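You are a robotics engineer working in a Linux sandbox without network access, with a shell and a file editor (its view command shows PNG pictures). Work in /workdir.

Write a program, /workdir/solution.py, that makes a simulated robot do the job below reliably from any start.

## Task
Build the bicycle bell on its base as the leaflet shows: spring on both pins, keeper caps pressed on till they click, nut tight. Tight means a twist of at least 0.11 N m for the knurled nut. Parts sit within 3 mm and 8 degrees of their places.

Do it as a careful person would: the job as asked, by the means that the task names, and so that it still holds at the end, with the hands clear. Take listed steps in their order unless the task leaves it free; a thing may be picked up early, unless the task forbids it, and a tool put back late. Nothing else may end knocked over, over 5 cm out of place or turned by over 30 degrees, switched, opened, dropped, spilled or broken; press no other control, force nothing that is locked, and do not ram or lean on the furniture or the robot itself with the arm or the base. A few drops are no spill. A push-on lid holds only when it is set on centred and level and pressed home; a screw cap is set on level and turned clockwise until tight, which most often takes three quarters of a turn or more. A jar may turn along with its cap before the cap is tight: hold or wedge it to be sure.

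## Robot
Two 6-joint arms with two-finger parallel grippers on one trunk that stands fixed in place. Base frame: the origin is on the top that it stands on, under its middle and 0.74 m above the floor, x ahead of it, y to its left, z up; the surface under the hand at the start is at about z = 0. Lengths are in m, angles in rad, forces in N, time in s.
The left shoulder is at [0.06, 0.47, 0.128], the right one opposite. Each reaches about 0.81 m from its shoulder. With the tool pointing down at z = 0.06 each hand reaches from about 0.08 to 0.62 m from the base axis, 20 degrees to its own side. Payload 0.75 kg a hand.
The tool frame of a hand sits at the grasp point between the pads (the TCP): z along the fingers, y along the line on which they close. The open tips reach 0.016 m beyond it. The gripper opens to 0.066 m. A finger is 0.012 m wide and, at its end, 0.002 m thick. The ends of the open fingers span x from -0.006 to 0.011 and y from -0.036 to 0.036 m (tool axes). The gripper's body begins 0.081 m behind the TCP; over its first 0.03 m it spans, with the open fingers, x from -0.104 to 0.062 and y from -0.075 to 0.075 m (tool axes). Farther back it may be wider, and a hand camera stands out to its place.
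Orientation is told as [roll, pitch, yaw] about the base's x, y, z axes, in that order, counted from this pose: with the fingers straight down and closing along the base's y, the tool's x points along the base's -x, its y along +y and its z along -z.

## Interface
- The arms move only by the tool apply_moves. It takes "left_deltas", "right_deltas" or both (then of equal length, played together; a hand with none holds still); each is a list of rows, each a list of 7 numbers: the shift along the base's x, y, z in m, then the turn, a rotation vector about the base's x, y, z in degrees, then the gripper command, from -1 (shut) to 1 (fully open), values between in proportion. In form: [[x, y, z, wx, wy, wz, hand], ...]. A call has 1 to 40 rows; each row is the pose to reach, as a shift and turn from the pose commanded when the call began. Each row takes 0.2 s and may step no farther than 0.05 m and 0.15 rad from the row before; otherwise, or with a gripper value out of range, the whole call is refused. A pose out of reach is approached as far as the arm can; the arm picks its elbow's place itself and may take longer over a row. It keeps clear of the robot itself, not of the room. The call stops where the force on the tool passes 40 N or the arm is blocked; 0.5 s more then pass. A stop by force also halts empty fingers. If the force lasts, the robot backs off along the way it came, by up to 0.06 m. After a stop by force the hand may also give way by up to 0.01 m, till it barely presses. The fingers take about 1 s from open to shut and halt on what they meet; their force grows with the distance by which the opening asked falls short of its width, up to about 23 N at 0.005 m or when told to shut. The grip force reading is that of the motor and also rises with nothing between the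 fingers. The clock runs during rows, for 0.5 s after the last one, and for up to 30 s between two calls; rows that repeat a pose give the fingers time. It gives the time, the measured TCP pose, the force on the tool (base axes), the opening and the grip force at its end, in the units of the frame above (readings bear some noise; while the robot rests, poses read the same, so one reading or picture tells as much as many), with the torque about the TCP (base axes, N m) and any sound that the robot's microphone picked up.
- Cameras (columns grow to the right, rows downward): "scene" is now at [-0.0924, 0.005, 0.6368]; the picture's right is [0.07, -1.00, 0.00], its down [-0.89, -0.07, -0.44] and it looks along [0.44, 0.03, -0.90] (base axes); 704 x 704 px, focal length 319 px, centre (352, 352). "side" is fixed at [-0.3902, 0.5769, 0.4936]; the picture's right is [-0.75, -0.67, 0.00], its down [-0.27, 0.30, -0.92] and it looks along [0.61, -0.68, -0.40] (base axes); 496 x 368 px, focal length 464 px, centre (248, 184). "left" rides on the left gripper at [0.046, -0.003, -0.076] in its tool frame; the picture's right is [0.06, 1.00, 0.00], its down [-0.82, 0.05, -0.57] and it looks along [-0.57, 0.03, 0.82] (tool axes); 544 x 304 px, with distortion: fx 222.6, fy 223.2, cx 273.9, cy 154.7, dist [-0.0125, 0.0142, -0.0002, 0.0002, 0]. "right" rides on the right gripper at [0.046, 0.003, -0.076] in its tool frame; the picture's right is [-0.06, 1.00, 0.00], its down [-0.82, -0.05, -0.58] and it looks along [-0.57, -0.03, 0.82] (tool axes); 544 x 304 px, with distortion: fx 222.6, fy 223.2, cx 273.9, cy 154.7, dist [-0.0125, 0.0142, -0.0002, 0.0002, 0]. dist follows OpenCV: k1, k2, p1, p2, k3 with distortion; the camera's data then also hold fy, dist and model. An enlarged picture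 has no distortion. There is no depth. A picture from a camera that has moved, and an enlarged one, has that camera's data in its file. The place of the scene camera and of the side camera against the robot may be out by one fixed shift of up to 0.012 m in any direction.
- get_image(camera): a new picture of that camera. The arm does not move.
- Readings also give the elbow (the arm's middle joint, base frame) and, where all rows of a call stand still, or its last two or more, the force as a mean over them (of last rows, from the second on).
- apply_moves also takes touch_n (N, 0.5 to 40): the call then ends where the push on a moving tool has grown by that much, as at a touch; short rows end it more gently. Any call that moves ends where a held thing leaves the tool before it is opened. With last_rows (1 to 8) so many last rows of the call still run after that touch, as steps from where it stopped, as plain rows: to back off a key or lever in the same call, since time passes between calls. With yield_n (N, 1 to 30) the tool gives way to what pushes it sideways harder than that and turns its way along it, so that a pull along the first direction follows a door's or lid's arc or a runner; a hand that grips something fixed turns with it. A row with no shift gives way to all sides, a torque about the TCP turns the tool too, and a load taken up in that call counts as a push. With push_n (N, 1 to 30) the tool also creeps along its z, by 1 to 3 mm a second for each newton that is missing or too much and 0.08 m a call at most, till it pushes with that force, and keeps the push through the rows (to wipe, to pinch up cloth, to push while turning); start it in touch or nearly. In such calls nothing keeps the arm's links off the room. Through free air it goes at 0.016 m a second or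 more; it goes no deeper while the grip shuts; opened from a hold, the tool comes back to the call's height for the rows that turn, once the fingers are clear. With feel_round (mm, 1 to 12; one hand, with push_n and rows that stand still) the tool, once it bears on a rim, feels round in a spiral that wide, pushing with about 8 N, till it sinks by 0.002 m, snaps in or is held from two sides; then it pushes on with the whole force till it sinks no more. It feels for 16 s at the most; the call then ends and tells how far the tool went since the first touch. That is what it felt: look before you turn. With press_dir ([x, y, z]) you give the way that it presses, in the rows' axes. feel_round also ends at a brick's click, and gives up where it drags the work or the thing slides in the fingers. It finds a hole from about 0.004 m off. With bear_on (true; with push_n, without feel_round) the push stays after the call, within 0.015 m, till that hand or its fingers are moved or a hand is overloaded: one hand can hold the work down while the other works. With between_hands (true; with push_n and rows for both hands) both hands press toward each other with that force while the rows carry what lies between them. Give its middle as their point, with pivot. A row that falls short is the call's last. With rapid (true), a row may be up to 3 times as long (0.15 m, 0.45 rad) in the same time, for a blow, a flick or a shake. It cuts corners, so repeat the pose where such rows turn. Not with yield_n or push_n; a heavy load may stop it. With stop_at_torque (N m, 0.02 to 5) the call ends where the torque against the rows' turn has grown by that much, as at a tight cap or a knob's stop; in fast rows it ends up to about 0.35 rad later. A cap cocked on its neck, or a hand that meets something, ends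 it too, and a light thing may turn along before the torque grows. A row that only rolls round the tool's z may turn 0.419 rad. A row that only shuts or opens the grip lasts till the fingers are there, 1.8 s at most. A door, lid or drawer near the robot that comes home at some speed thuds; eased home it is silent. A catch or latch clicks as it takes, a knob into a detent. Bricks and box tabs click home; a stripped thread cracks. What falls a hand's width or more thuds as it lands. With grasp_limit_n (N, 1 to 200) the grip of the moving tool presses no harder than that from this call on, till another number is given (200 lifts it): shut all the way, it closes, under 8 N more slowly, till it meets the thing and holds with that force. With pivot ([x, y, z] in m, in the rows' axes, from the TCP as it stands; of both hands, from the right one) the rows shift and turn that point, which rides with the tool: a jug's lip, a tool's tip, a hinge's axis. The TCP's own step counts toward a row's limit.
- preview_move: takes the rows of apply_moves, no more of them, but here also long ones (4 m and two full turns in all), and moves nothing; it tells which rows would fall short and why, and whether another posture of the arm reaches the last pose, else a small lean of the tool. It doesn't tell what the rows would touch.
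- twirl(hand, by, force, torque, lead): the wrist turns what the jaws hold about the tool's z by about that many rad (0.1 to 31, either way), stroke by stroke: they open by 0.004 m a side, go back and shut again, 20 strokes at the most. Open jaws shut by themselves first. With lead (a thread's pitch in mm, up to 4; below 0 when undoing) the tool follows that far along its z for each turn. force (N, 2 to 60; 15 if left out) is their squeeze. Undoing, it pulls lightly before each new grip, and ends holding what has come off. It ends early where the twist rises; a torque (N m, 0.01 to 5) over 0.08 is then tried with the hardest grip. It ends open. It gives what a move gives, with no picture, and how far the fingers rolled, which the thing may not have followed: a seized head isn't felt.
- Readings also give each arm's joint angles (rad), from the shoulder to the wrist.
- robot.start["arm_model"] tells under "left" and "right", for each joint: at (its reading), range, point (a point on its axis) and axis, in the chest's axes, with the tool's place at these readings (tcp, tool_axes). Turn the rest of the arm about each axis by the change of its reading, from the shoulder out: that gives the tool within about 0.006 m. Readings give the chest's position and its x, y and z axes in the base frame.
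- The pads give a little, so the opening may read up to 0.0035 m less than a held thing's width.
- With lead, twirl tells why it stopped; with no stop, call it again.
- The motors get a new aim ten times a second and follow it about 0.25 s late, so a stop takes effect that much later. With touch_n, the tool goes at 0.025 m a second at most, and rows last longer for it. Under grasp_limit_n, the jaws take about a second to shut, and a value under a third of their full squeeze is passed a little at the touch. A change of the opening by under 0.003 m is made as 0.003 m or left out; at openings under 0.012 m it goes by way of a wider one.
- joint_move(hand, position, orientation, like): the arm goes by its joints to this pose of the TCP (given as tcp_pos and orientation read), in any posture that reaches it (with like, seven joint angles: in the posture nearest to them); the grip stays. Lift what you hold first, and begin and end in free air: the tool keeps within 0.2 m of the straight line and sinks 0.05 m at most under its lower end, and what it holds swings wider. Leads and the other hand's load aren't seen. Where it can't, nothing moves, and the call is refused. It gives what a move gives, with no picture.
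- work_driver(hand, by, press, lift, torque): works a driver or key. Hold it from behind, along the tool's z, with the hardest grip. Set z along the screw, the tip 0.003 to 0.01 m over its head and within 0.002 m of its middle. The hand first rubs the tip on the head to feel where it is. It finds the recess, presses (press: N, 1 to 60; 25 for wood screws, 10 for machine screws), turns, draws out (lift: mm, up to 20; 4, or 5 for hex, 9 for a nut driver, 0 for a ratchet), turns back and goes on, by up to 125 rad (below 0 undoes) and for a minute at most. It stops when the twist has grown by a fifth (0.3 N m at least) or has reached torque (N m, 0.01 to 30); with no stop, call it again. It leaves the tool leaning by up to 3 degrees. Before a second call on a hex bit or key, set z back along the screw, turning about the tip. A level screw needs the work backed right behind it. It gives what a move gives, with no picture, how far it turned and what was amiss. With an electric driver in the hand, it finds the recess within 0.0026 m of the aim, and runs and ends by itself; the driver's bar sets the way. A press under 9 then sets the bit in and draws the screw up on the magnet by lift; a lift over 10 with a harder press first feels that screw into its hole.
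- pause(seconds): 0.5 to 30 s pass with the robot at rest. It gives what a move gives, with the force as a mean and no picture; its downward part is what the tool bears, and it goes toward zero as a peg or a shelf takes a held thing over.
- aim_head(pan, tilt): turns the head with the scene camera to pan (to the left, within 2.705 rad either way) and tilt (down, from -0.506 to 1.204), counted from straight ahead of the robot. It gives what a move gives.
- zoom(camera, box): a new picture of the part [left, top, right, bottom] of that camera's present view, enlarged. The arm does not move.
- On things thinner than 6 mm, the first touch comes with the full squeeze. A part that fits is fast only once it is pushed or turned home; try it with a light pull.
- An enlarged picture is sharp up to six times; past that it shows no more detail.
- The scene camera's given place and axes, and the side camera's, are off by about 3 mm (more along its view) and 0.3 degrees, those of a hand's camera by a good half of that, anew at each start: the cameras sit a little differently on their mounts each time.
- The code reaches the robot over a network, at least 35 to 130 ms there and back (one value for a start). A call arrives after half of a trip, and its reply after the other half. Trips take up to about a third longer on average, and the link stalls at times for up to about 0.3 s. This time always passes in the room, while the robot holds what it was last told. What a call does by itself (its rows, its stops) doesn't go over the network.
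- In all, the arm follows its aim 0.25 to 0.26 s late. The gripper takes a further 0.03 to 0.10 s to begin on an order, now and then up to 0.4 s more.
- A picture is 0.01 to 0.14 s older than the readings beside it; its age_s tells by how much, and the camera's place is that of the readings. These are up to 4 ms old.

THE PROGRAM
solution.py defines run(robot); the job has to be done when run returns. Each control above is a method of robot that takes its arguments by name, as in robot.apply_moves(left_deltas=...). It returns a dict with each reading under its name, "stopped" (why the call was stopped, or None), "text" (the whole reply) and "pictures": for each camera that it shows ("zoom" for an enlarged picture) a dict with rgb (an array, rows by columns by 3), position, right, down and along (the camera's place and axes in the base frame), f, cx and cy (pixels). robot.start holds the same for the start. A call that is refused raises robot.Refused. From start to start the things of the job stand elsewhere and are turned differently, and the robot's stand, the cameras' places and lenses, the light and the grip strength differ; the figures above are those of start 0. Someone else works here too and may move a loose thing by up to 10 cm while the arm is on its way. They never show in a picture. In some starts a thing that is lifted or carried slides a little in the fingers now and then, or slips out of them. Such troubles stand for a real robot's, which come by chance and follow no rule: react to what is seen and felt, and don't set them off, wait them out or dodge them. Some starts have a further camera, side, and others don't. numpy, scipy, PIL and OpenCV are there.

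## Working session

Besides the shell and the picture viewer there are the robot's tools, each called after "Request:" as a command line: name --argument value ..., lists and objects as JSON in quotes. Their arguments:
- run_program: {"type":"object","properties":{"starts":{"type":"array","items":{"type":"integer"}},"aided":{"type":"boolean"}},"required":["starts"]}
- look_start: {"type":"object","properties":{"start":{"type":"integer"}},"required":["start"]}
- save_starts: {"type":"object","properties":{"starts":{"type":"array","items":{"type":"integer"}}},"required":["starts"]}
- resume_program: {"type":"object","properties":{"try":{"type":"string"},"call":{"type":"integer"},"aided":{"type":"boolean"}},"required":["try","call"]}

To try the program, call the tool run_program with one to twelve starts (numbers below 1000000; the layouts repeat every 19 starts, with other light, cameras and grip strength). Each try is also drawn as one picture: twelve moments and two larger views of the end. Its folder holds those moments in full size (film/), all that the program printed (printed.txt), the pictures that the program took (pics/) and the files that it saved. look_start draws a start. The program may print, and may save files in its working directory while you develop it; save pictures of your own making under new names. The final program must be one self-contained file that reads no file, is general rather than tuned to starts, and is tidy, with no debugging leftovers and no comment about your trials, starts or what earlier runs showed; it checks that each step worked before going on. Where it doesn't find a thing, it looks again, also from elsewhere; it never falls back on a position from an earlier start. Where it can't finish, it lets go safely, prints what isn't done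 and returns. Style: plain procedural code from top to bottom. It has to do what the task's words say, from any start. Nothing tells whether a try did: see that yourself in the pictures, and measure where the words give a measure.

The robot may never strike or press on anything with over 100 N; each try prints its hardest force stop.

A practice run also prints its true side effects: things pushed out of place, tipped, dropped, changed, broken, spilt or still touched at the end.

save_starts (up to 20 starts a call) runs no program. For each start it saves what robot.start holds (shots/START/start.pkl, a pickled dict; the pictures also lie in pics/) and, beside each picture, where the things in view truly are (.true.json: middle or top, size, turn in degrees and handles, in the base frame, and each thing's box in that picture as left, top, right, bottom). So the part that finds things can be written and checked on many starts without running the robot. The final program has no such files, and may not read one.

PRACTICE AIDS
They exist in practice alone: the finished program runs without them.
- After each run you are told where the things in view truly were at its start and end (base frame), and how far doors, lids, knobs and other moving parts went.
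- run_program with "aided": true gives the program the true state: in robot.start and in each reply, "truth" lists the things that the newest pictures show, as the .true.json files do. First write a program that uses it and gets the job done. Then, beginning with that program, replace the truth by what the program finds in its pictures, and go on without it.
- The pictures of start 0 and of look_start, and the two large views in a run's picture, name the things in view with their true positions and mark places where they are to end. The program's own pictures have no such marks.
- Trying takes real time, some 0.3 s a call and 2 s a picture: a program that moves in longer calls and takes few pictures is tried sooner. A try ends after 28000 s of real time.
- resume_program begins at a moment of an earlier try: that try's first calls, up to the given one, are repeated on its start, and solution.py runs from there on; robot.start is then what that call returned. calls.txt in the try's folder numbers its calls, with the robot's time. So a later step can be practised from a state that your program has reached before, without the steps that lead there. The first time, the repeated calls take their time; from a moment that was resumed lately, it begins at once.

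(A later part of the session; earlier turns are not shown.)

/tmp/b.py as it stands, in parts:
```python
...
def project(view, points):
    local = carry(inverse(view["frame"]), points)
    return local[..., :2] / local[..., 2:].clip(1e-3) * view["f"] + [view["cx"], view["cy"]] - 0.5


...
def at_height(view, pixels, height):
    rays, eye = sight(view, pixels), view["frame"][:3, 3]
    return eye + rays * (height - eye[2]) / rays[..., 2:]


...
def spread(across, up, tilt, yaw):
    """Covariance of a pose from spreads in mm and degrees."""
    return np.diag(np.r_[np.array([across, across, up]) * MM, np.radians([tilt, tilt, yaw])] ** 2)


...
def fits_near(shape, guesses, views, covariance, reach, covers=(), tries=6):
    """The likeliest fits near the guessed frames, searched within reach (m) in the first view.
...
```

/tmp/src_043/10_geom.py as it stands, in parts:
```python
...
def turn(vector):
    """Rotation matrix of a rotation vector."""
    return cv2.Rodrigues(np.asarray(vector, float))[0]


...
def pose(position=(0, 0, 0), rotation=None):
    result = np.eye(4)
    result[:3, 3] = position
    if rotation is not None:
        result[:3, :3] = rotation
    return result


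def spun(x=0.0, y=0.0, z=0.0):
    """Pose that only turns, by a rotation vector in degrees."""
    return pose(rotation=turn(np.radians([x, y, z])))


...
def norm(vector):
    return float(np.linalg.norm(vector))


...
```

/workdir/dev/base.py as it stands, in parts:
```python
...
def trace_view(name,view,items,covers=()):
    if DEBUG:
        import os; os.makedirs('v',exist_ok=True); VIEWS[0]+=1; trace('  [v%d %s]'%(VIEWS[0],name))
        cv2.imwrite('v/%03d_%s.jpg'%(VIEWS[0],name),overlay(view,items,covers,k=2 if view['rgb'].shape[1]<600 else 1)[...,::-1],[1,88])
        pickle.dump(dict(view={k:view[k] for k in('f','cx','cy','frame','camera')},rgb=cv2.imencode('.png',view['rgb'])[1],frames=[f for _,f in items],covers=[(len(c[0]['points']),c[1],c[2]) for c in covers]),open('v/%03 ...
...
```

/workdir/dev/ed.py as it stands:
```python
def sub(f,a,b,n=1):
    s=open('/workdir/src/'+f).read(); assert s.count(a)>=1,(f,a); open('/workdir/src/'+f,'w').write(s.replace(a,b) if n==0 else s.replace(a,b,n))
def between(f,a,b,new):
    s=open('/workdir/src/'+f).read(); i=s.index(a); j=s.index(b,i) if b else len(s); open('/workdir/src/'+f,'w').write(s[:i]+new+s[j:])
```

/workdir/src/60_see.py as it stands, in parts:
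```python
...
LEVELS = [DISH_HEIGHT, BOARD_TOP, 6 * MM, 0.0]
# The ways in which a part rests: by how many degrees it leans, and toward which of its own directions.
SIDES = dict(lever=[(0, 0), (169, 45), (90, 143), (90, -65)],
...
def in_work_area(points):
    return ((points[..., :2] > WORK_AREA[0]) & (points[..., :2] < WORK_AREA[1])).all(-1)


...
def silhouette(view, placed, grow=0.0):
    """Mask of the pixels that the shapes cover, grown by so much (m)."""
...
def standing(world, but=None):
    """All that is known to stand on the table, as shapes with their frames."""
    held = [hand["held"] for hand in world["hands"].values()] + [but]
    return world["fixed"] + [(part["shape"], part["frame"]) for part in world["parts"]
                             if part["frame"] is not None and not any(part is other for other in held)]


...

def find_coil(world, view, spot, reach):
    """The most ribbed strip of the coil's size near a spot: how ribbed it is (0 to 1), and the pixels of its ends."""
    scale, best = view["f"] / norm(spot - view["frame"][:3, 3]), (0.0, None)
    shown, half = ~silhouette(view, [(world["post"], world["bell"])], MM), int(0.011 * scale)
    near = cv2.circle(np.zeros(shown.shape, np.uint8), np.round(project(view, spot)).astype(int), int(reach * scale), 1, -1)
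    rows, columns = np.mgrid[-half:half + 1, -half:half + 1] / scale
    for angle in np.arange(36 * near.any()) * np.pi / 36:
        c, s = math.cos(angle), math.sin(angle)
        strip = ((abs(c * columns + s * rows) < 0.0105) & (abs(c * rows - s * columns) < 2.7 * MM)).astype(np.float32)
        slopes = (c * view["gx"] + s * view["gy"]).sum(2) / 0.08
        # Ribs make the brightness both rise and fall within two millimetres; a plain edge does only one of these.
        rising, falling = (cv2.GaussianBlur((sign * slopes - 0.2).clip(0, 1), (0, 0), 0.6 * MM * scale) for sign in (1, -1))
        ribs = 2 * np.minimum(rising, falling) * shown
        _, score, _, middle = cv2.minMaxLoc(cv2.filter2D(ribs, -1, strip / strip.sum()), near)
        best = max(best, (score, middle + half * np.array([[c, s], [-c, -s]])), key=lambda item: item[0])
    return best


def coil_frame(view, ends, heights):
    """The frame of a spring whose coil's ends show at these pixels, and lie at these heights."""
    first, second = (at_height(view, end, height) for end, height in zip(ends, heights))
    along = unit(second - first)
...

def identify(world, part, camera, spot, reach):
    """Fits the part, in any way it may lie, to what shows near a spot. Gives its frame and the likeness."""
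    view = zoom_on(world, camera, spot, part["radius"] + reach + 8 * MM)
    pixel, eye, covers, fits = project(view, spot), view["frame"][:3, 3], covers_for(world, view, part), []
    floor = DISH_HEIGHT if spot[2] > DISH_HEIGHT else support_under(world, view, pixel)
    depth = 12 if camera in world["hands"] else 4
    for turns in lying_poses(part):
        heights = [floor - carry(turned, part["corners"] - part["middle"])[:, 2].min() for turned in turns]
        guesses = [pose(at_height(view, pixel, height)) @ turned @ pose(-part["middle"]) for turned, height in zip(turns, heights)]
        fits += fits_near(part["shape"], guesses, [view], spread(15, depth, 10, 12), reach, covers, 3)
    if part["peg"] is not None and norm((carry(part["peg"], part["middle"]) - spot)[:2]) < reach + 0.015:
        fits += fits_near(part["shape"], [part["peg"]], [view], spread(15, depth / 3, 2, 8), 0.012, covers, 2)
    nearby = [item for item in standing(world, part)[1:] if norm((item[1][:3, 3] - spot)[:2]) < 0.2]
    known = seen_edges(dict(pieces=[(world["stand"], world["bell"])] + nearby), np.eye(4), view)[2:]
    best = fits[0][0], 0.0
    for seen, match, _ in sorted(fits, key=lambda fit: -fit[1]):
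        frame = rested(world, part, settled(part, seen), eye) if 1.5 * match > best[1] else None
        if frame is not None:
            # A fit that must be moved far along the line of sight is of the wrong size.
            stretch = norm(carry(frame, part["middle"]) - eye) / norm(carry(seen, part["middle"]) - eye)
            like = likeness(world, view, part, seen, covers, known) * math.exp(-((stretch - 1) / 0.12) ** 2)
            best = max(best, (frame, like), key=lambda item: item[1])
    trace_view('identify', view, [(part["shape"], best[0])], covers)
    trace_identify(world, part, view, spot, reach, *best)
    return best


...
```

```bash
cd /workdir; cat src/70_plan.py; cat /tmp/t3.py; cat /tmp/t4.py; cat dev/idt.py
```

```text
# ---------------------------------------------------------------- choosing hands and grips

HOVER = 0.035
SHOVE = 0.035
PADDLE_OPENING = 0.05
COIL_WIDTH, COIL_OPENING = 5.8 * MM, 0.014
TILTS = (0, 12, -12, 24, -24, 36, -36, 48, -48)


def part_of(world, name):
    return next(part for part in world["parts"] if part["name"] == name)


def seat_of(world, part):
    """The frame in which a part is to end."""
    if part["kind"] == "spring":
        first = carry(part["host"]["frame"], np.array([*PIN_ON_LEVER, 3.1]) * MM)
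        second = carry(world["bell"], np.array([*SPRING_PIN, 3.1]) * MM)
        return pose([*(first + second)[:2] / 2, second[2]], turn(UP * math.atan2(*(second - first)[1::-1])))
    host = part["host"]["frame"] if part["host"] else world["bell"]
    return pose(carry(host, np.array(part["seat"]) * MM), turn(UP * math.radians(yaw_of(host))))


def hover_over(world, part):
    """How far above its seat a part is brought first: well over the post."""
    return max(part["entry"] + 0.025, DISH_HEIGHT + POST_HEIGHT + 0.015 - seat_of(world, part)[2, 3])


def wide_opening(part):
    return part["width"] + 0.010


def release_opening(part):
    return max(part["width"] + 0.005, 0.0125)


def grip_on(part, yaw, tilt, shallow=0.0):
    """A grip frame in the part's frame. A tilted hand holds with the lower corners of its fingertips."""
    sine, cosine = abs(math.sin(math.radians(tilt))), abs(math.cos(math.radians(tilt)))
    aside = 2.5 * MM * np.clip(math.sin(math.radians(2 * tilt)) / 0.75, -1, 1)
    deepest = part["band"] - part["floor"] - shallow
    depth = np.clip((deepest - (4.92 * MM - abs(aside)) * sine) / max(cosine, 0.1), min(deepest, 1.2 * MM), deepest)
    return pose([0, 0, part["band"]]) @ spun(z=yaw) @ spun(y=tilt) @ pose(rotation=DOWN) @ pose([aside, 0, depth])


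def grips_for(part, tilts=TILTS):
    """The ways of holding a part, each with its cost."""
    return [((tilt / 35) ** 2 + 0.6 * shallow, grip_on(part, yaw, tilt, shallow * MM))
            for tilt in tilts if tilt >= part["least_tilt"] for yaw in part["yaws"] for shallow in part["shallows"]]


def alike_turns(part):
    return [spun(z=yaw) for yaw in np.arange(0, 359, part["period"] or (15 if part["pegged"] else 7.5))]


def reach_cost(hand, frame, rise):
    """The strain of working at a frame that is approached from so far above."""
    angles = arm_angles(hand, as_read(hand, frame))
    top = arm_angles(hand, as_read(hand, shifted(frame, rise * UP)), angles[4])
    if top[2] < 0.5 or abs(top[4]) < 0.25 or abs(top[3] - angles[3]) > 0.7 or (top != within_limits(hand, top)).any():
        return math.inf
    return strain(hand, angles)


def room_cost(blocks, hand, frame, opening, back, distance, flare=0.0):
    """The cost of the tightest place on the way to a frame. With flare, more room is wanted farther back."""
    cost = 0.0
    for step in np.linspace(3 * MM, distance, max(3, int(distance / 0.013) if flare else 0)):
        tips, body = clearance(blocks, shifted(frame, step * back), opening)
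        if tips < 1.6 * MM or body < 6 * MM:
            return math.inf
        cost = max(cost, 400 * max(0, 4 * MM + flare * step - tips) + 50 * max(0, 0.03 - body))
    return cost if arm_clearance(blocks, hand, arm_angles(hand, as_read(hand, frame))) > 0 else math.inf


def mast_cost(frame, opening):
    """The cost of fingers near the mast's foot, which the arm shuns by readings that may be a centimetre off."""
    corners = np.concatenate([finger_corners(opening, side, back) for side in (-1, 1) for back in (0, 15, 30, 45)])
    corners = carry(frame, corners * MM)
    return 700 * max(0, MAST_FOOT + 0.015 - np.linalg.norm(corners[corners[:, 2] < 0.045, :2], axis=1).min(initial=1))


def shows(world, hand, frame, spot):
    """Whether a spot on the table shows in the hand's camera when the fingertips are at this frame."""
    lens = world["lenses"][hand["name"]]
    eye = frame @ pose(-hand["tips"]) @ lens["mount"]
    return in_picture(dict(lens, frame=eye), spot, 20) and (
        spot[2] > DISH_HEIGHT or not hidden(world["stand"], world["bell"], eye[:3, 3], spot[None], 4 * MM)[0])


def approach(world, blocks, hand, frame, opening, slanted):
    """The cost and the way of coming to a frame on the table: from above, or else along the fingers."""
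    if clearance(blocks, frame, opening)[0] > 0.1 * MM:
        ways = [(0.0, UP, HOVER), (0.5, -frame[:3, 2], 2 * HOVER)]
        for extra, back, distance in ways[:2 if slanted else 1]:
            # The hand arrives some millimetres off its aim, so it starts from where there is room for that.
            while distance < 0.11 and min(clearance(blocks, shifted(frame, (distance + 0.02) * back), opening)) < 0.012:
                distance += 0.015
            if all(shows(world, hand, shifted(frame, step * back), frame[:3, 3] + 6 * MM * UP) for step in (0.01, distance + 0.02)):
                cost = room_cost(blocks, hand, frame, opening, back, distance, 0.05)
                if cost < math.inf:
                    return cost + extra + mast_cost(frame, opening), back, distance
    return math.inf, None, None


def failure_cost(part, hand, frame):
    """The cost of taking a part in much the same way as has failed before."""
    unlike = np.array([norm(gap(frame, other)[3:]) for name, other in part["failed"] if name == hand["name"]])
    return 0.7 * len(unlike) * np.exp(-(unlike / 0.35) ** 2).sum()


def plan_pick(world, blocks, hand, part, grip, bound=math.inf):
    """The cost of taking a part by this grip, and the way to do it."""
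    def finish_cost(choice):
        turned, opening = choice
        frame = part["frame"] @ turned @ grip
        if clearance(itself, frame, part["width"] + 2 * MM)[0] < 0:
            return math.inf, None
        cost, back, distance = approach(world, blocks, hand, frame, opening, not part["pegged"] or part["kind"] == "spring")
        return cost, dict(hand=hand, grip=turned @ grip, turned=turned, back=back, distance=distance, opening=opening)

    itself = obstacles([(part["shape"], part["frame"])])
    options = []
    for turned in alike_turns(part):
        frame = part["frame"] @ turned @ grip
        if frame[2, 2] < -0.55:
            cost = reach_cost(hand, frame, HOVER) + failure_cost(part, hand, frame)
            options.append((cost, (turned, wide_opening(part))))
            if not part["pegged"]:
                options.append((cost + 0.9, (turned, release_opening(part))))
    return cheapest(options, finish_cost, bound)


def plan_seat(world, blocks, hand, part, grip, bound=math.inf):
    """The cost of seating a part that is held by this grip, and the turn in which to do it."""
    seat, rise, options = seat_of(world, part), hover_over(world, part), []
    for turned in alike_turns(part):
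        frame = shifted(seat @ turned @ grip, part["entry"] * UP)
        options.append((reach_cost(hand, frame, rise - part["entry"]), turned))
    seat = shifted(seat, (part["drop"] - MM) * UP)
    return cheapest(options, lambda turned: (room_cost(blocks, hand, seat @ turned @ grip, release_opening(part), UP, rise), turned), bound)


def plan_direct(world, part):
    """The best hand and grip for taking a part from where it lies straight to its seat."""
    around, others = obstacles(standing(world)), obstacles(standing(world, part))

    def finish_cost(choice):
        hand, grip = choice
        seat_cost, turned = plan_seat(world, others, hand, part, grip)
        pick_cost, plan = plan_pick(world, around, hand, part, grip) if seat_cost < math.inf else (math.inf, None)
        return seat_cost + pick_cost, plan and dict(plan, seat_turn=turned @ inverse(plan["turned"]))

    grips = grips_for(part, dict(nut=(0,), rotor=(*TILTS, 60, 72)).get(part["kind"], TILTS))
    return cheapest([(cost, (hand, grip)) for hand in world["hands"].values() for cost, grip in grips], finish_cost, 9)


def plan_turning(world, part):
    """The best hand and grip for turning a part where it sits."""
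    blocks = obstacles(standing(world))
    options = [(cost + 0.3 * hand["parked"], (hand, grip)) for hand in world["hands"].values() for cost, grip in grips_for(part)]
    return cheapest(options, lambda choice: plan_pick(world, blocks, choice[0], part, choice[1]))[1]


def plan_centring(world, lever):
    """A hand and a grip frame around the place where the lever's paddle belongs, with the camera facing the dish."""
    paddle = seat_of(world, lever) @ spun(z=PADDLE_ANGLE) @ pose([41 * MM, 0, 9 * MM]) @ spun(z=180)
    blocks, options = obstacles(standing(world)), []
    for hand, tilt in itertools.product(world["hands"].values(), TILTS):
        frame = paddle @ spun(y=tilt) @ pose(rotation=DOWN)
        options.append(((tilt / 35) ** 2 + 0.3 * hand["parked"] + reach_cost(hand, frame, HOVER), (hand, frame)))
    return cheapest(options, lambda choice: (room_cost(blocks, *choice, PADDLE_OPENING, UP, HOVER), choice))[1]


def plan_press(world, part):
    """A hand and a grip frame for pressing on a cap with the shut fingertips."""
    top, blocks, options = carry(part["frame"], [0, 0, part["corners"][:, 2].max()]), obstacles(standing(world, part)), []
    for hand, yaw, lean in itertools.product(world["hands"].values(), range(0, 360, 15), (0, 7, 14, 20)):
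        frame = pose(top, facing(hand, pose(top))) @ spun(y=-lean) @ spun(z=yaw) @ pose(rotation=DOWN)
        cost = (lean / 10) ** 2 + abs(math.cos(math.radians(yaw))) * lean / 10 + 0.3 * hand["parked"]
        options.append((cost + reach_cost(hand, frame, HOVER), (hand, frame)))
    return cheapest(options, lambda choice: (room_cost(blocks, *choice, 0.0, UP, HOVER), choice))[1]


def plan_screwing(world, nut):
    """The hand that stands best upright over the nut, and its grip frame above it."""
    options = []
    for hand in world["hands"].values():
        frame = pose(seat_of(world, nut)[:3, 3], facing(hand, world["bell"]) @ DOWN)
        options.append((reach_cost(hand, frame, HOVER) + 0.3 * hand["parked"], hand, shifted(frame, HOVER * UP)))
    return min(options, key=lambda option: option[0])[1:]


def free_spots(world, blocks, part):
    """Level places with room for a part, those first that both hands reach."""
    grid = np.array([[x, y, z] for x in np.arange(0.08, 0.46, 0.02) for y in np.arange(-0.3, 0.31, 0.02) for z in (0, BOARD_TOP)])
    ring = round_points(0, 0, part["radius"] + 0.012, 0, 12)
    spots = []
    for spot in grid:
        solid_below = spot[2] == 0 or room_for(blocks, spot + ring - 3 * MM * UP).max() < 0
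        higher = blocks["points"][(blocks["points"][:, 2] > spot[2] + MM) & (blocks["points"][:, 2] < 0.05)]
        if solid_below and room_for(blocks, spot[None] + 4 * MM * UP)[0] > 0 and (
                np.linalg.norm((higher - spot)[:, :2], axis=1).min() > part["radius"] + 0.015):
            far = max(norm((spot - hand["shoulder"])[:2]) for hand in world["hands"].values())
            room = room_for(blocks, spot + np.array([[0, 0, 0.07], [0, 0, 0.11]])).min()
            spots.append((20 * max(0, far - 0.53) + 15 * max(0, 0.07 - room) + 5 * max(0, 0.11 - norm((spot - world["bell"][:3, 3])[:2])), spot))
    chosen = []
    for cost, spot in sorted(spots, key=lambda item: item[0]):
        if len(chosen) < 5 and all(norm(spot - other) > 0.05 for _, other in chosen):
            chosen.append((cost, spot))
    return chosen


def plan_place(blocks, spots, hand, part, grip, last_resort=False):
    """The cost and the frame of setting down a part held by this grip: upright, or from upside down on its side.

    As a last resort, the hand stands upright and the part leans as it must."""
    yaw, tilt = math.degrees(math.atan2(-grip[0, 1], grip[1, 1])), math.degrees(math.atan2(grip[2, 0], -grip[2, 2]))
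    tips = carry(grip, np.concatenate([finger_corners(part["width"], side, 0) for side in (-1, 1)]) * MM)
    flip, options = 90 * (abs(tilt) > 110), []
    rests = ([0] if part["kind"] == "rotor" and not flip else [0, 10, 20, 30]) + [abs(tilt) - flip] * last_resort
    for (spot_cost, spot), heading, rest in itertools.product(spots, range(0, 360, 20), rests):
        turned = spun(z=heading) @ spun(y=-math.copysign(rest + flip, tilt)) @ spun(z=-yaw)
        lowest = carry(turned, np.r_[part["corners"], tips] - part["middle"])[:, 2].min()
        place = pose(spot - lowest * UP) @ turned @ pose(-part["middle"])
        options.append((spot_cost + (rest / 12) ** 2 + reach_cost(hand, place @ grip, HOVER), place))
    return cheapest(options, lambda place: (room_cost(blocks, hand, place @ grip, wide_opening(part), UP, HOVER), place))


def plan_relay(world, part):
    """The best way of taking a part to set it down where it can be taken better."""
    around, others = obstacles(standing(world)), obstacles(standing(world, part))
    spots = free_spots(world, others, part)
    tilts = (116, -116, 128, -128, 140, -140) if lean_of(part["frame"]) > 135 else range(-72, 73, 6)

    def finish_cost(choice):
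        hand, grip = choice
        pick_cost, plan = plan_pick(world, around, hand, part, grip)
        return pick_cost + (plan_place(others, spots, hand, part, grip)[0] if plan else 0), plan

    return cheapest([(0.3 * cost, (hand, grip)) for hand in world["hands"].values() for cost, grip in grips_for(part, tilts)], finish_cost)


def unrolled(frame):
    """The frame turned about its x till its y is level."""
    return frame @ spun(x=-math.degrees(math.atan2(frame[2, 1], frame[2, 2])))


def plan_pinch(world, spring):
    """A hand, a grip and a grip frame for taking the spring across its coil, which needs the least room."""
    blocks, options = obstacles(standing(world, spring)), []
    ways = itertools.product(world["hands"].values(), (0, 5, -5, 9, -9), (0, 180), range(-48, 49, 6), (0, 15, -15, 30, -30))
    for hand, offset, yaw, tilt, sway in ways:
        along, grip = pose([offset * MM, 0, 0]), grip_on(spring, yaw, tilt, 0.5 * MM)
        frame = unrolled(spring["frame"]) @ along @ spun(z=sway) @ grip
        cost = (tilt / 35) ** 2 + (sway / 20) ** 2 + abs(offset) / 10 + failure_cost(spring, hand, frame)
        options.append((cost, (hand, along @ grip, frame)))

    def finish_cost(choice):
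        hand, _, frame = choice
        cost = reach_cost(hand, frame, HOVER) + mast_cost(frame, COIL_OPENING)
        if cost == math.inf or not shows(world, hand, shifted(frame, -0.02 * frame[:3, 2]), spring["frame"][:3, 3]):
            return math.inf, None
        return cost + room_cost(blocks, hand, frame, COIL_OPENING, -frame[:3, 2], 2 * HOVER), choice

    return cheapest(options, finish_cost)[1]


def crowding(blocks, part, spot, level):
    """How much stands beside and above a part that lies at a spot."""
    beside = room_for(blocks, round_points(*spot, part["radius"] + 0.01, level + 4 * MM, 12))
    above = room_for(blocks, np.array([[*spot, z] for z in (0.06, 0.08, 0.11)]))
    return 0.3 * (beside < 0).sum() + 100 * max(0, 0.045 - above.min())


def plan_shove(world, part):
    """A hand, a grip frame and a shift with which the shut fingertips push a hemmed-in part into the open."""
    others, around = obstacles(standing(world, part)), obstacles(standing(world))
    skin, middle = obstacles([(part["shape"], part["frame"])])["points"], carry(part["frame"], part["middle"])
    level, options = skin[:, 2].min(), []
    slants = [(0, 0), *itertools.product((12, 24, 36, 48), range(0, 360, 30))]
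    for heading in range(0, 360, 15):
        way = spun(z=heading)[:3, 0]
        if min(room_for(others, skin[::4] + share * SHOVE * way + 2 * MM * UP).min() for share in (0.3, 0.6, 1)) < 0:
            continue
        end = (middle + SHOVE * way)[:2]
        crowded = crowding(others, part, end, level)
        if crowded > 0.9 * crowding(others, part, middle[:2], level):
            continue
        far = min(norm(end - hand["shoulder"][:2]) for hand in world["hands"].values())
        start = middle - way * (((middle - skin[skin[:, 2] < level + 0.012]) @ way).max() + 9 * MM)
        for (lean, sway), yaw in itertools.product(slants, range(0, 360, 30)):
            axes = spun(z=heading + sway) @ spun(y=-lean) @ spun(z=yaw - sway) @ pose(rotation=DOWN)
            frame = shifted(axes, [*start[:2], level + 1.5 * MM + 5 * MM * abs(axes[2, 0])])
            cost = crowded + 40 * max(0, far - 0.52) + (lean / 40) ** 2 + 0.5 * (yaw % 90 > 0)
            options += [(cost, (hand, frame, SHOVE * way)) for hand in world["hands"].values()]

    def finish_cost(choice):
        hand, frame, shift = choice
        cost = 0.0
        for blocks, place in ((around, frame), (others, shifted(frame, shift))):
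            cost += reach_cost(hand, place, HOVER) / 2 + mast_cost(place, 0.0)
            if cost < math.inf:
                cost += room_cost(blocks, hand, place, 0.0, -frame[:3, 2], 2 * HOVER)
        return cost, choice

    return cheapest(options, finish_cost)[1]


def plan_lookout(world, hands, point, distance, side=None):
    """A hand and a grip frame from which its camera sees a point, if possible from a given side."""
    placed = standing(world)
    blocks, options = obstacles(placed), []
    for hand, yaw, tilt in itertools.product(hands, range(0, 360, 20), (0, 15, -15, 30, -30, 45, -45)):
        frame = pose(point) @ spun(z=yaw) @ spun(y=tilt) @ pose(rotation=DOWN) @ pose([0, 0, -distance])
        eye = carry(frame @ pose(-hand["tips"]), world["lenses"][hand["name"]]["mount"][:3, 3])
        slant = 0 if side is None else 3 * norm(unit(eye - point)[:2] - 0.45 * side[:2])
        options.append((reach_cost(hand, frame, 0.01) + (tilt / 35) ** 2 + slant + 0.3 * hand["parked"], (hand, frame, eye)))

    def finish_cost(choice):
        hand, frame, eye = choice
        room = travel_room(blocks, hand, arm_angles(hand, as_read(hand, frame)))
        blind = any(hidden(shape, place, eye, np.array([point + 0.06 * UP * (point[2] > 0.05)]), 4 * MM)[0] for shape, place in world["fixed"])
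        return math.inf if room < 0.015 else 3 * blind + 60 * max(0, 0.035 - room), (hand, frame)

    return cheapest(options, finish_cost)[1]
exec(open('/workdir/dev/idt.py').read())
ims=[]
for f in sys.argv[1:]:
    run,n=f.split(':')
    w,p,view,r=case('/workdir/runs/%s/v/id_%03d.pkl'%(run,int(n))); zoom_on=lambda *a,**k:view
    t0=time.time(); F,l=identify(w,p,view['camera'],r['spot'],r['reach'])
    print(f,view['camera'],'was %.2f now %.2f'%(r['like'],l),F[:3,3]*1e3,'yaw %.0f lean %.0f pitch %.0f'%(yaw_of(F),lean_of(F),np.degrees(np.arcsin(F[2,0]))),[(t['centre'],t['yaw'],t['tilt']) for t in r['truth']],'%.1fs'%(time.time()-t0))
    im=view['rgb'].copy(); im=overlay(dict(view,rgb=im),[(p['shape'],F)],k=2)
    u,v=(project(view,r['spot'])*2).astype(int); im=cv2.copyMakeBorder(im,200,200,200,200,0)[v+20:v+380,u+20:u+380]; ims.append(im)
while len(ims)%4: ims.append(ims[0]*0)
cv2.imwrite('/tmp/m.png',np.vstack([np.hstack(ims[i:i+4]) for i in range(0,len(ims),4)])[...,::-1])
exec(open('/workdir/dev/idt.py').read())
res=[];ims=[]
fs=[f for f in sorted(glob.glob('/workdir/runs/04[0-3]*/v/id_*.pkl'))]
n=0
for f in fs:
    r=pickle.load(open(f,'rb'))
    if r['part']!='spring' or not r['truth'] or ('start102' in f and r['n']>140) or '042' in f or '041_start4' in f: continue
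    w,p,view,r=case(f); w['post']=post_shape() if 'post' not in w else w['post']
    s,ends=find_coil(w,view,r['spot'],r['reach']+.005)
    if ends is None: continue
    t=r['truth'][0]; F=coil_frame(view,ends,[t['centre'][2]]*2); d=norm(F[:2,3]-t['centre'][:2])*1e3; dy=wrapped(yaw_of(F)-t['yaw'],180)
    res.append((s,d,dy,r['like'],view['camera'],f[14:]))
res.sort(key=lambda x:-x[0])
for x in res:
    if x[1]<12 or x[0]>.16: print('%.2f d%.0f yaw%.0f like%.2f %s %s'%x)
print(len(res))
# offline identify cases: case(file) -> world, part, view, record
exec(open('/workdir/dev/base.py').read())
import os
PARTS=parts_in_order(); _W={}
def loadview(f):
    d=pickle.load(open(f,'rb')); v=d['view']; F=v['frame']
    view=prepared(dict(v,rgb=cv2.imdecode(d['rgb'],1),right=F[:3,0],down=F[:3,1],along=F[:3,2],position=F[:3,3])); return view
def run_world(run):
    if run not in _W:
        w,_=pickle.load(open(sorted(glob.glob(run+'/ck_*.pkl'))[0],'rb'))
        _W[run]=w
    return _W[run]
SH=dict(stand=stand_shape(),gear=gear_board_shape(),dome=dome_board_shape(),leaflet=leaflet_shape())
def case(f):
    r=pickle.load(open(f,'rb')); run=os.path.dirname(os.path.dirname(f)); w0=run_world(run)
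    view=loadview('%s/v/%03d.pkl'%(run,r['n']))
    old={(len(s['solids']),len(s['points'])):s for s,_ in w0['fixed']}
    def new(s): return SH['stand'] if s is w0['stand'] else SH['leaflet'] if s is w0['leaflet'] else SH['gear'] if s is w0['boards'][0] else SH['dome'] if s is w0['boards'][1] else robot_shape(w0['hands'].values())
    w=dict(w0,fixed=[(new(old[a,b]),F) for a,b,F in r['fixed']],bell=r['bell'],stand=SH['stand'],leaflet=SH['leaflet'],boards=[SH['gear'],SH['dome']])
    w['parts']=[dict(p,frame=q['frame'],built=q['built'],pegged=bool(q.get('pegged',q['rest']))) for p,q in zip(PARTS,r['parts'])]
    for p in w['parts']:
        F=[F for s,F in w['fixed'] if p['rest'] and s is w['boards'][p['rest'][0]]]
        p['peg']=F[0]@pose(np.array(p['rest'][1:])*MM) if F else None
    w['lenses']={k:dict(l,table=r['table']) for k,l in w0['lenses'].items()}
    if r['finger']:
        h=dict(w['hands'][view['camera']],opening=r['finger'][0],read=r['finger'][1],offset=np.zeros(3),lean=np.eye(3),tips=np.zeros(3),held=None)
        w['hands']=dict(w['hands']); w['hands'][view['camera']]=h
    return w,part_of(w,r['part']),view,r
def verdict(part,frame,r):
    c=carry(frame,part['middle']); best=None
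    for t in r['truth']:
        d=norm(np.array(t['centre'][:2])-c[:2]); dz=abs(t['centre'][2]-c[2]); dt=abs(lean_of(frame)-t['tilt'])
        if part['kind'] in('ring','spring'): dt=min(dt,abs(180-lean_of(frame)-t['tilt']))
        if best is None or d<best[0]: best=(d,dz,dt)
    if best is None or best[0]>.02: return 'false'
    return 'good' if best[0]<.013 and best[1]<.004 and best[2]<16 else 'posed'
```

```bash
cd /workdir; python /tmp/t3.py 043_start102:{43,48,52,54,95,99,101}; grep -n "MISHAP\|== \|identify \|####\|TRUTH" runs/043_start102/dbg.txt | head -60; sed -n 1,80p src/30_fit.py | grep -n "def " ; grep -n "def fits_near" -A32 src/30_fit.py
```

```text
043_start102:43 scene was 0.54 now 0.54 [192.566  72.154  82.238] yaw -47 lean 64 pitch 4 [([0.189, 0.074, 0.084], -48.0, 90)] 0.8s
043_start102:48 left was 0.09 now 0.09 [186.465  79.808  84.846] yaw -43 lean 88 pitch 1 [([0.189, 0.074, 0.084], -48.0, 90)] 0.6s
043_start102:52 left was 0.10 now 0.10 [187.74   75.935  84.727] yaw -43 lean 80 pitch 12 [([0.189, 0.074, 0.084], -48.0, 90)] 0.8s
043_start102:54 left was 0.10 now 0.10 [193.593  73.574  81.7  ] yaw -57 lean 53 pitch 3 [([0.189, 0.074, 0.084], -48.0, 90)] 0.8s
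043_start102:95 left was 0.57 now 0.57 [192.646  71.805  81.863] yaw -47 lean 76 pitch 3 [([0.189, 0.074, 0.084], -48.0, 90)] 0.5s
043_start102:99 left was 0.07 now 0.07 [179.592  82.837  81.386] yaw -36 lean 86 pitch -1 [([0.189, 0.074, 0.084], -48.0, 90)] 0.8s
043_start102:101 left was 0.12 now 0.12 [196.587  71.976  82.256] yaw -69 lean 45 pitch -6 [([0.189, 0.074, 0.084], -48.0, 90)] 0.8s
15:  identify rotor scene [107.  -6.  13.] 1 0.77 | true [104.  -4.  13.] 0
17:  identify dome scene [ 243. -298.   19.] 3 0.45 | true [ 242. -298.   18.] 0
19:  identify dome scene [ 244. -299.   18.] 1 0.63 | true [ 242. -298.   18.] 0
21:  identify dome scene [ 503. -442.   36.] 32 0.13 | true [ 242. -298.   18.] 0
23:  identify nut scene [ 133. -300.    7.] 0 0.69 | true [ 131. -299.    7.] 0
39:#### checkpoint 35 way t=81
40:#### checkpoint 35 lever t=81
41:== plan lever left 12.0
127:  TRUTH bell yaw -90.5 lever [0.161, 0.12] z[0.077, 0.097] y-90 t2
128:#### checkpoint 100 spring t=137
129:== plan spring left 36.0
167:MISHAP spring stopped in row 9 (left hand): the held thing left the tool; the commanded pose is now the measured one
168:#### checkpoint 135 spring t=167
184:  identify spring scene [141. 168.  17.] 89 0.03 | true [189.  74.  84.] 90
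186:  identify spring scene [137. 166.  25.] 4 0.03 | true [189.  74.  84.] 90
188:  identify spring scene [193.  72.  81.] 64 0.54 | true [189.  74.  84.] 90
190:  identify spring scene [ 560. -477.    7.] 75 0.24 | true [189.  74.  84.] 90
199:  identify spring left [186.  80.  85.] 88 0.09 | true [189.  74.  84.] 90
201:  identify spring left [161.  55.  81.] 42 0.03 | true [189.  74.  84.] 90
203:  identify spring left [161.  66. 102.] 13 0.04 | true [189.  74.  84.] 90
208:  identify spring left [188.  76.  85.] 80 0.1 | true [189.  74.  84.] 90
213:  identify spring left [194.  73.  81.] 53 0.1 | true [189.  74.  84.] 90
214:MISHAP spring what was taken for it is something else
215:#### checkpoint 173 spring t=229
216:== centre left 0.0
225:  TRUTH bell yaw -90.5 lever [0.16, 0.12] z[0.075, 0.099] y-84 t6; spring [0.189, 0.074] z[0.078, 0.09] y-48 t90
254:  TRUTH bell yaw -90.5 lever [0.161, 0.121] z[0.075, 0.099] y-91 t4; spring [0.189, 0.074] z[0.078, 0.09] y-48 t90
270:  identify spring scene [141. 168.  17.] 50 0.03 | true [189.  74.  84.] 90
272:  identify spring scene [141. 168.  17.] 52 0.03 | true [189.  74.  84.] 90
274:  identify spring scene [ 559. -485.    3.] 43 0.16 | true [189.  74.  84.] 90
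283:  identify spring left [191.  77.  81.] 56 0.04 | true [189.  74.  84.] 90
285:  identify spring left [174.  51.  87.] 51 0.03 | true [189.  74.  84.] 90
287:  identify spring left [165. 127.  87.] 45 0.0 | true [189.  74.  84.] 90
292:  identify spring left [127. 163.  18.] 0 0.0 | true [189.  74.  84.] 90
301:  identify spring right [161. 105.  88.] 47 0.02 | true [189.  74.  84.] 90
303:  identify spring right [131.  -1.   9.] 58 0.02 | true [189.  74.  84.] 90
305:  identify spring right [147.  92.  90.] 46 0.04 | true [189.  74.  84.] 90
311:  identify spring left [143. 162.  17.] 55 0.02 | true [189.  74.  84.] 90
320:  identify spring left [189.  71.  81.] 53 0.42 | true [189.  74.  84.] 90
322:  identify spring left [195.  55.  90.] 9 0.03 | true [189.  74.  84.] 90
324:  identify spring left [194.  83.  81.] 9 0.06 | true [189.  74.  84.] 90
333:  identify spring left [193.  72.  81.] 76 0.57 | true [189.  74.  84.] 90
335:  identify spring left [147.  56.  94.] 3 0.03 | true [189.  74.  84.] 90
337:  identify spring left [199.  69.  81.] 61 0.16 | true [189.  74.  84.] 90
342:  identify spring left [179.  83.  81.] 86 0.07 | true [189.  74.  84.] 90
347:  identify spring left [197.  71.  81.] 45 0.12 | true [189.  74.  84.] 90
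348:MISHAP spring what was taken for it is something else
349:#### checkpoint 286 spring t=389
365:  identify spring scene [141. 168.  17.] 89 0.03 | true [189.  74.  84.] 90
367:  identify spring scene [141. 168.  17.] 89 0.03 | true [189.  74.  84.] 90
369:  identify spring scene [ 559. -471.    8.] 71 0.38 | true [189.  74.  84.] 90
378:  identify spring left [185.  79.  81.] 40 0.12 | true [189.  74.  84.] 90
380:  identify spring left [160.  58.  81.] 47 0.03 | true [189.  74.  84.] 90
382:  identify spring left [138.  88.  81.] 33 0.01 | true [189.  74.  84.] 90
387:  identify spring left [126. 164.  19.] 0 0.0 | true [189.  74.  84.] 90
396:  identify spring right [154.  92.  81.] 58 0.01 | true [189.  74.  84.] 90
398:  identify spring right [131.  -1.   9.] 64 0.02 | true [189.  74.  84.] 90
400:  identify spring right [147.  93.  89.] 47 0.03 | true [189.  74.  84.] 90
406:  identify spring left [143. 162.  17.] 57 0.02 | true [189.  74.  84.] 90
415:  identify spring left [191.  71.  81.] 65 0.52 | true [189.  74.  84.] 90
3:def prepared(picture):
16:def project(view, points):
21:def sight(view, pixels):
27:def at_height(view, pixels, height):
32:def seen_edges(shape, frame, view, covers=(), border=2):
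56:def edge_peaks(view, pixels, normals, reach):
75:def edge_slopes(view, origin, points, normals):
162:def fits_near(shape, guesses, views, covariance, reach, covers=(), tries=6):
163-    """The likeliest fits near the guessed frames, searched within reach (m) in the first view.
164-
165-    The first guess is also tried where it stands."""
166-    view, starts = views[0], []
167-    for guess in guesses:
168-        pixels = int(np.clip(reach * view["f"] / norm(guess[:3, 3] - view["frame"][:3, 3]), 3, 200))
169-        for score, shift in slide(shape, guess, view, pixels, covers, 2):
170-            starts.append((score, moved_in_view(guess, view, shift, covariance)))
171-    starts.sort(key=lambda item: -item[0])
172-    starts = [start for score, start in starts[:tries] if score >= 0.6 * starts[0][0]] + guesses[:1]
173-    return [refine(shape, start, views, start, covariance, covers) for start in starts]
174-
175-
176-def locate(*arguments):
177-    """The best of those fits: its frame, its match and its covariance."""
178-    return max(fits_near(*arguments), key=lambda item: item[1])
179-
```

View /tmp/m.png

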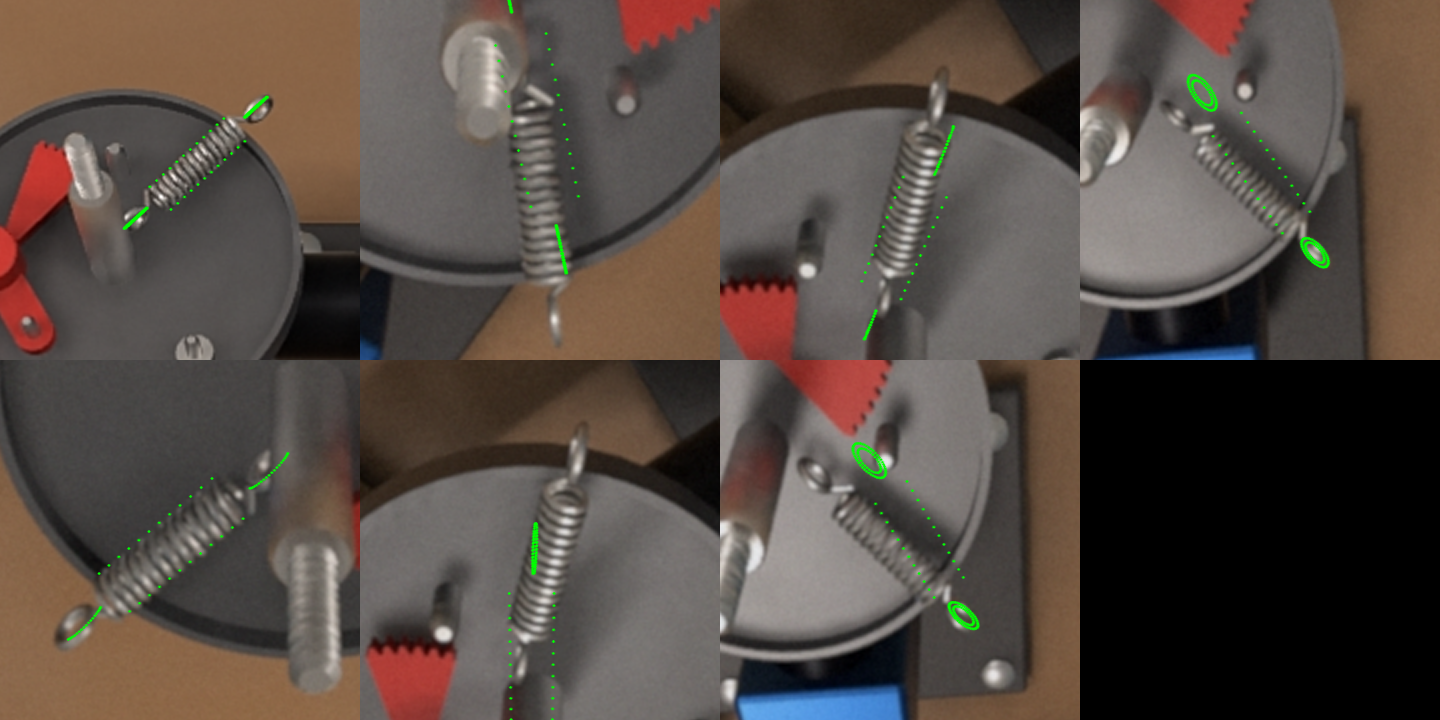

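```bash
cd /workdir; cat > /tmp/e1.py <<'EOF'
exec(open('/workdir/dev/ed.py').read())
between('60_see.py','def find_coil(','def identify(','''def find_coil(world, view, spot, reach):
    """The most ribbed strip of the coil's size near a spot: how ribbed it is (0 to 1), and its frame at the spot's height."""
    scale, best = view["f"] / norm(spot - view["frame"][:3, 3]), (0.0, None)
    shown, half = ~silhouette(view, [(world["post"], world["bell"])], MM), int(0.011 * scale)
    near = cv2.circle(np.zeros(shown.shape, np.uint8), np.round(project(view, spot)).astype(int), int(reach * scale), 1, -1)
    rows, columns = np.mgrid[-half:half + 1, -half:half + 1] / scale
    for angle in np.arange(36 * near.any()) * np.pi / 36:
        c, s = math.cos(angle), math.sin(angle)
        strip = ((abs(c * columns + s * rows) < 0.0105) & (abs(c * rows - s * columns) < 2.7 * MM)).astype(np.float32)
        slopes = (c * view["gx"] + s * view["gy"]).sum(2) / 0.08
        # Ribs make the brightness both rise and fall within two millimetres; a plain edge does only one of these.
        rising, falling = (cv2.GaussianBlur((sign * slopes - 0.2).clip(0, 1), (0, 0), 0.6 * MM * scale) for sign in (1, -1))
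        ribs = 2 * np.minimum(rising, falling) * shown
        _, score, _, middle = cv2.minMaxLoc(cv2.filter2D(ribs, -1, strip / strip.sum()), near)
        if score > best[0]:
            first, second = at_height(view, middle + half * np.array([[c, s], [-c, -s]]), spot[2])
            best = score, pose((first + second) / 2, turn(UP * math.atan2(*(second - first)[1::-1])))
    return best


''')
sub('60_see.py','''    nearby = [item for item in standing(world, part)[1:]''','''    ribs, coil = 0.0, None
    if part["kind"] == "spring":
        ribs, coil = find_coil(world, view, at_height(view, pixel, floor + 4 * MM), reach + 5 * MM)
    if ribs > RIBBED:
        guesses = [coil @ spun(x=roll, y=pitch) for roll in (0, 45, -45, 90) for pitch in (0, 10, -10)]
        fits += fits_near(part["shape"], guesses, [view], spread(3, 3, 10, 5), 2 * MM, covers, 4)
    nearby = [item for item in standing(world, part)[1:]''')
sub('60_see.py','''    trace_view('identify', view''','''    if ribs > RIBBED and best[1] < 0.3 and in_work_area(coil[:3, 3]):
        best = coil, BY_RIBS_ALONE
    trace_view('identify', view''')
sub('60_see.py','''# The ways in which a part rests''','''RIBBED = 0.45
BY_RIBS_ALONE = 0.46  # the likeness of a spring whose coil is plain to see, though not how its eyes lie
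# The ways in which a part rests''')
EOF
python /tmp/e1.py; grep -n "def spun" -A4 src/10_geom.py; grep -n "def parts_in_order" -A45 src/20_shapes.py; cat dev/ed.py; python /tmp/t3.py 043_start102:{43,48,52,54,95,99,101}
```

```text
21:def spun(x=0.0, y=0.0, z=0.0):
22-    """Pose that only turns, by a rotation vector in degrees."""
23-    return pose(rotation=turn(np.radians([x, y, z])))
24-
25-
236:def parts_in_order():
237-    """The parts in the order of the leaflet."""
238-    lever = new_part("lever", lever_shape(), "red", 12, 6.3, 3.4, 9.2, 360, seat=(*LEVER_PIN, 0), rest=(0, -40, 45, 23),
239-                     slack=4 * MM, swing=30)
240-    spring = new_part("spring", spring_shape(), "grey", 39.5, 0, -2.9, 5.4, 180, host=lever, rest=(0, 50, 45, 25),
241-                      drop=2.7 * MM, squeeze=7, shallows=(0, 0.8, 1.5), yaws=[90], least_tilt=-30)
242-    gear = new_part("gear", gear_shape(), "grey", 25.5, 6.3, 3.6, 9.2, 360, seat=(*GEAR_PIN, 0), rest=(0, -55, -50, 23),
243-                    slack=4 * MM, yaws=TEETH)
244-    rotor = new_part("rotor", rotor_shape(), "blue", 14, 21, 15.5, 52, 180, seat=(0, 0, 0), slack=0.012, swing=90)
245-    rings = [new_part("ring", ring_shape(), "grey", 18, 1.5, -1.5, 9.5, name=name + " ring", host=rotor, shallows=(0, 2.2),
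246-                      seat=(x, 0, 13.5), rest=(1, peg, -55, 23)) for name, x, peg in (("first", -21, -70), ("second", 21, -15))]
247-    caps = [new_part("cap", cap_shape(), "black", 12, 4.5, 2.0, 5.5, name=name + " cap", host=rotor,
248-                     seat=(x, 0, 17.5), rest=(1, peg, -55, 20)) for name, x, peg in (("first", -21, 35), ("second", 21, 80))]
249-    dome = new_part("dome", dome_shape(), "gold", 24, 30.5, 27, 17, seat=(0, 0, 10), slack=6 * MM)
250-    nut = new_part("nut", nut_shape(), "grey", 16, 5, 1.5, 7, host=dome, seat=(0, 0, 35), drop=4.8 * MM)
251-    return [lever, spring, gear, rotor, *rings, *caps, dome, nut]
def sub(f,a,b,n=1):
    s=open('/workdir/src/'+f).read(); assert s.count(a)>=1,(f,a); open('/workdir/src/'+f,'w').write(s.replace(a,b) if n==0 else s.replace(a,b,n))
def between(f,a,b,new):
    s=open('/workdir/src/'+f).read(); i=s.index(a); j=s.index(b,i) if b else len(s); open('/workdir/src/'+f,'w').write(s[:i]+new+s[j:])
043_start102:43 scene was 0.54 now 0.54 [192.566  72.154  82.238] yaw -47 lean 64 pitch 4 [([0.189, 0.074, 0.084], -48.0, 90)] 2.3s
043_start102:48 left was 0.09 now 0.31 [191.142  73.138  83.938] yaw 140 lean 88 pitch -10 [([0.189, 0.074, 0.084], -48.0, 90)] 1.1s
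043_start102:52 left was 0.10 now 0.34 [190.07   73.791  82.242] yaw -47 lean 86 pitch 4 [([0.189, 0.074, 0.084], -48.0, 90)] 1.2s
043_start102:54 left was 0.10 now 0.44 [190.593  72.221  83.542] yaw 126 lean 75 pitch -8 [([0.189, 0.074, 0.084], -48.0, 90)] 1.3s
043_start102:95 left was 0.57 now 0.57 [192.646  71.805  81.863] yaw -47 lean 76 pitch 3 [([0.189, 0.074, 0.084], -48.0, 90)] 1.1s
043_start102:99 left was 0.07 now 0.46 [189.917  72.907  82.   ] yaw -49 lean 0 pitch 0 [([0.189, 0.074, 0.084], -48.0, 90)] 1.2s
043_start102:101 left was 0.12 now 0.12 [196.587  71.976  82.256] yaw -69 lean 45 pitch -6 [([0.189, 0.074, 0.084], -48.0, 90)] 1.3s
```

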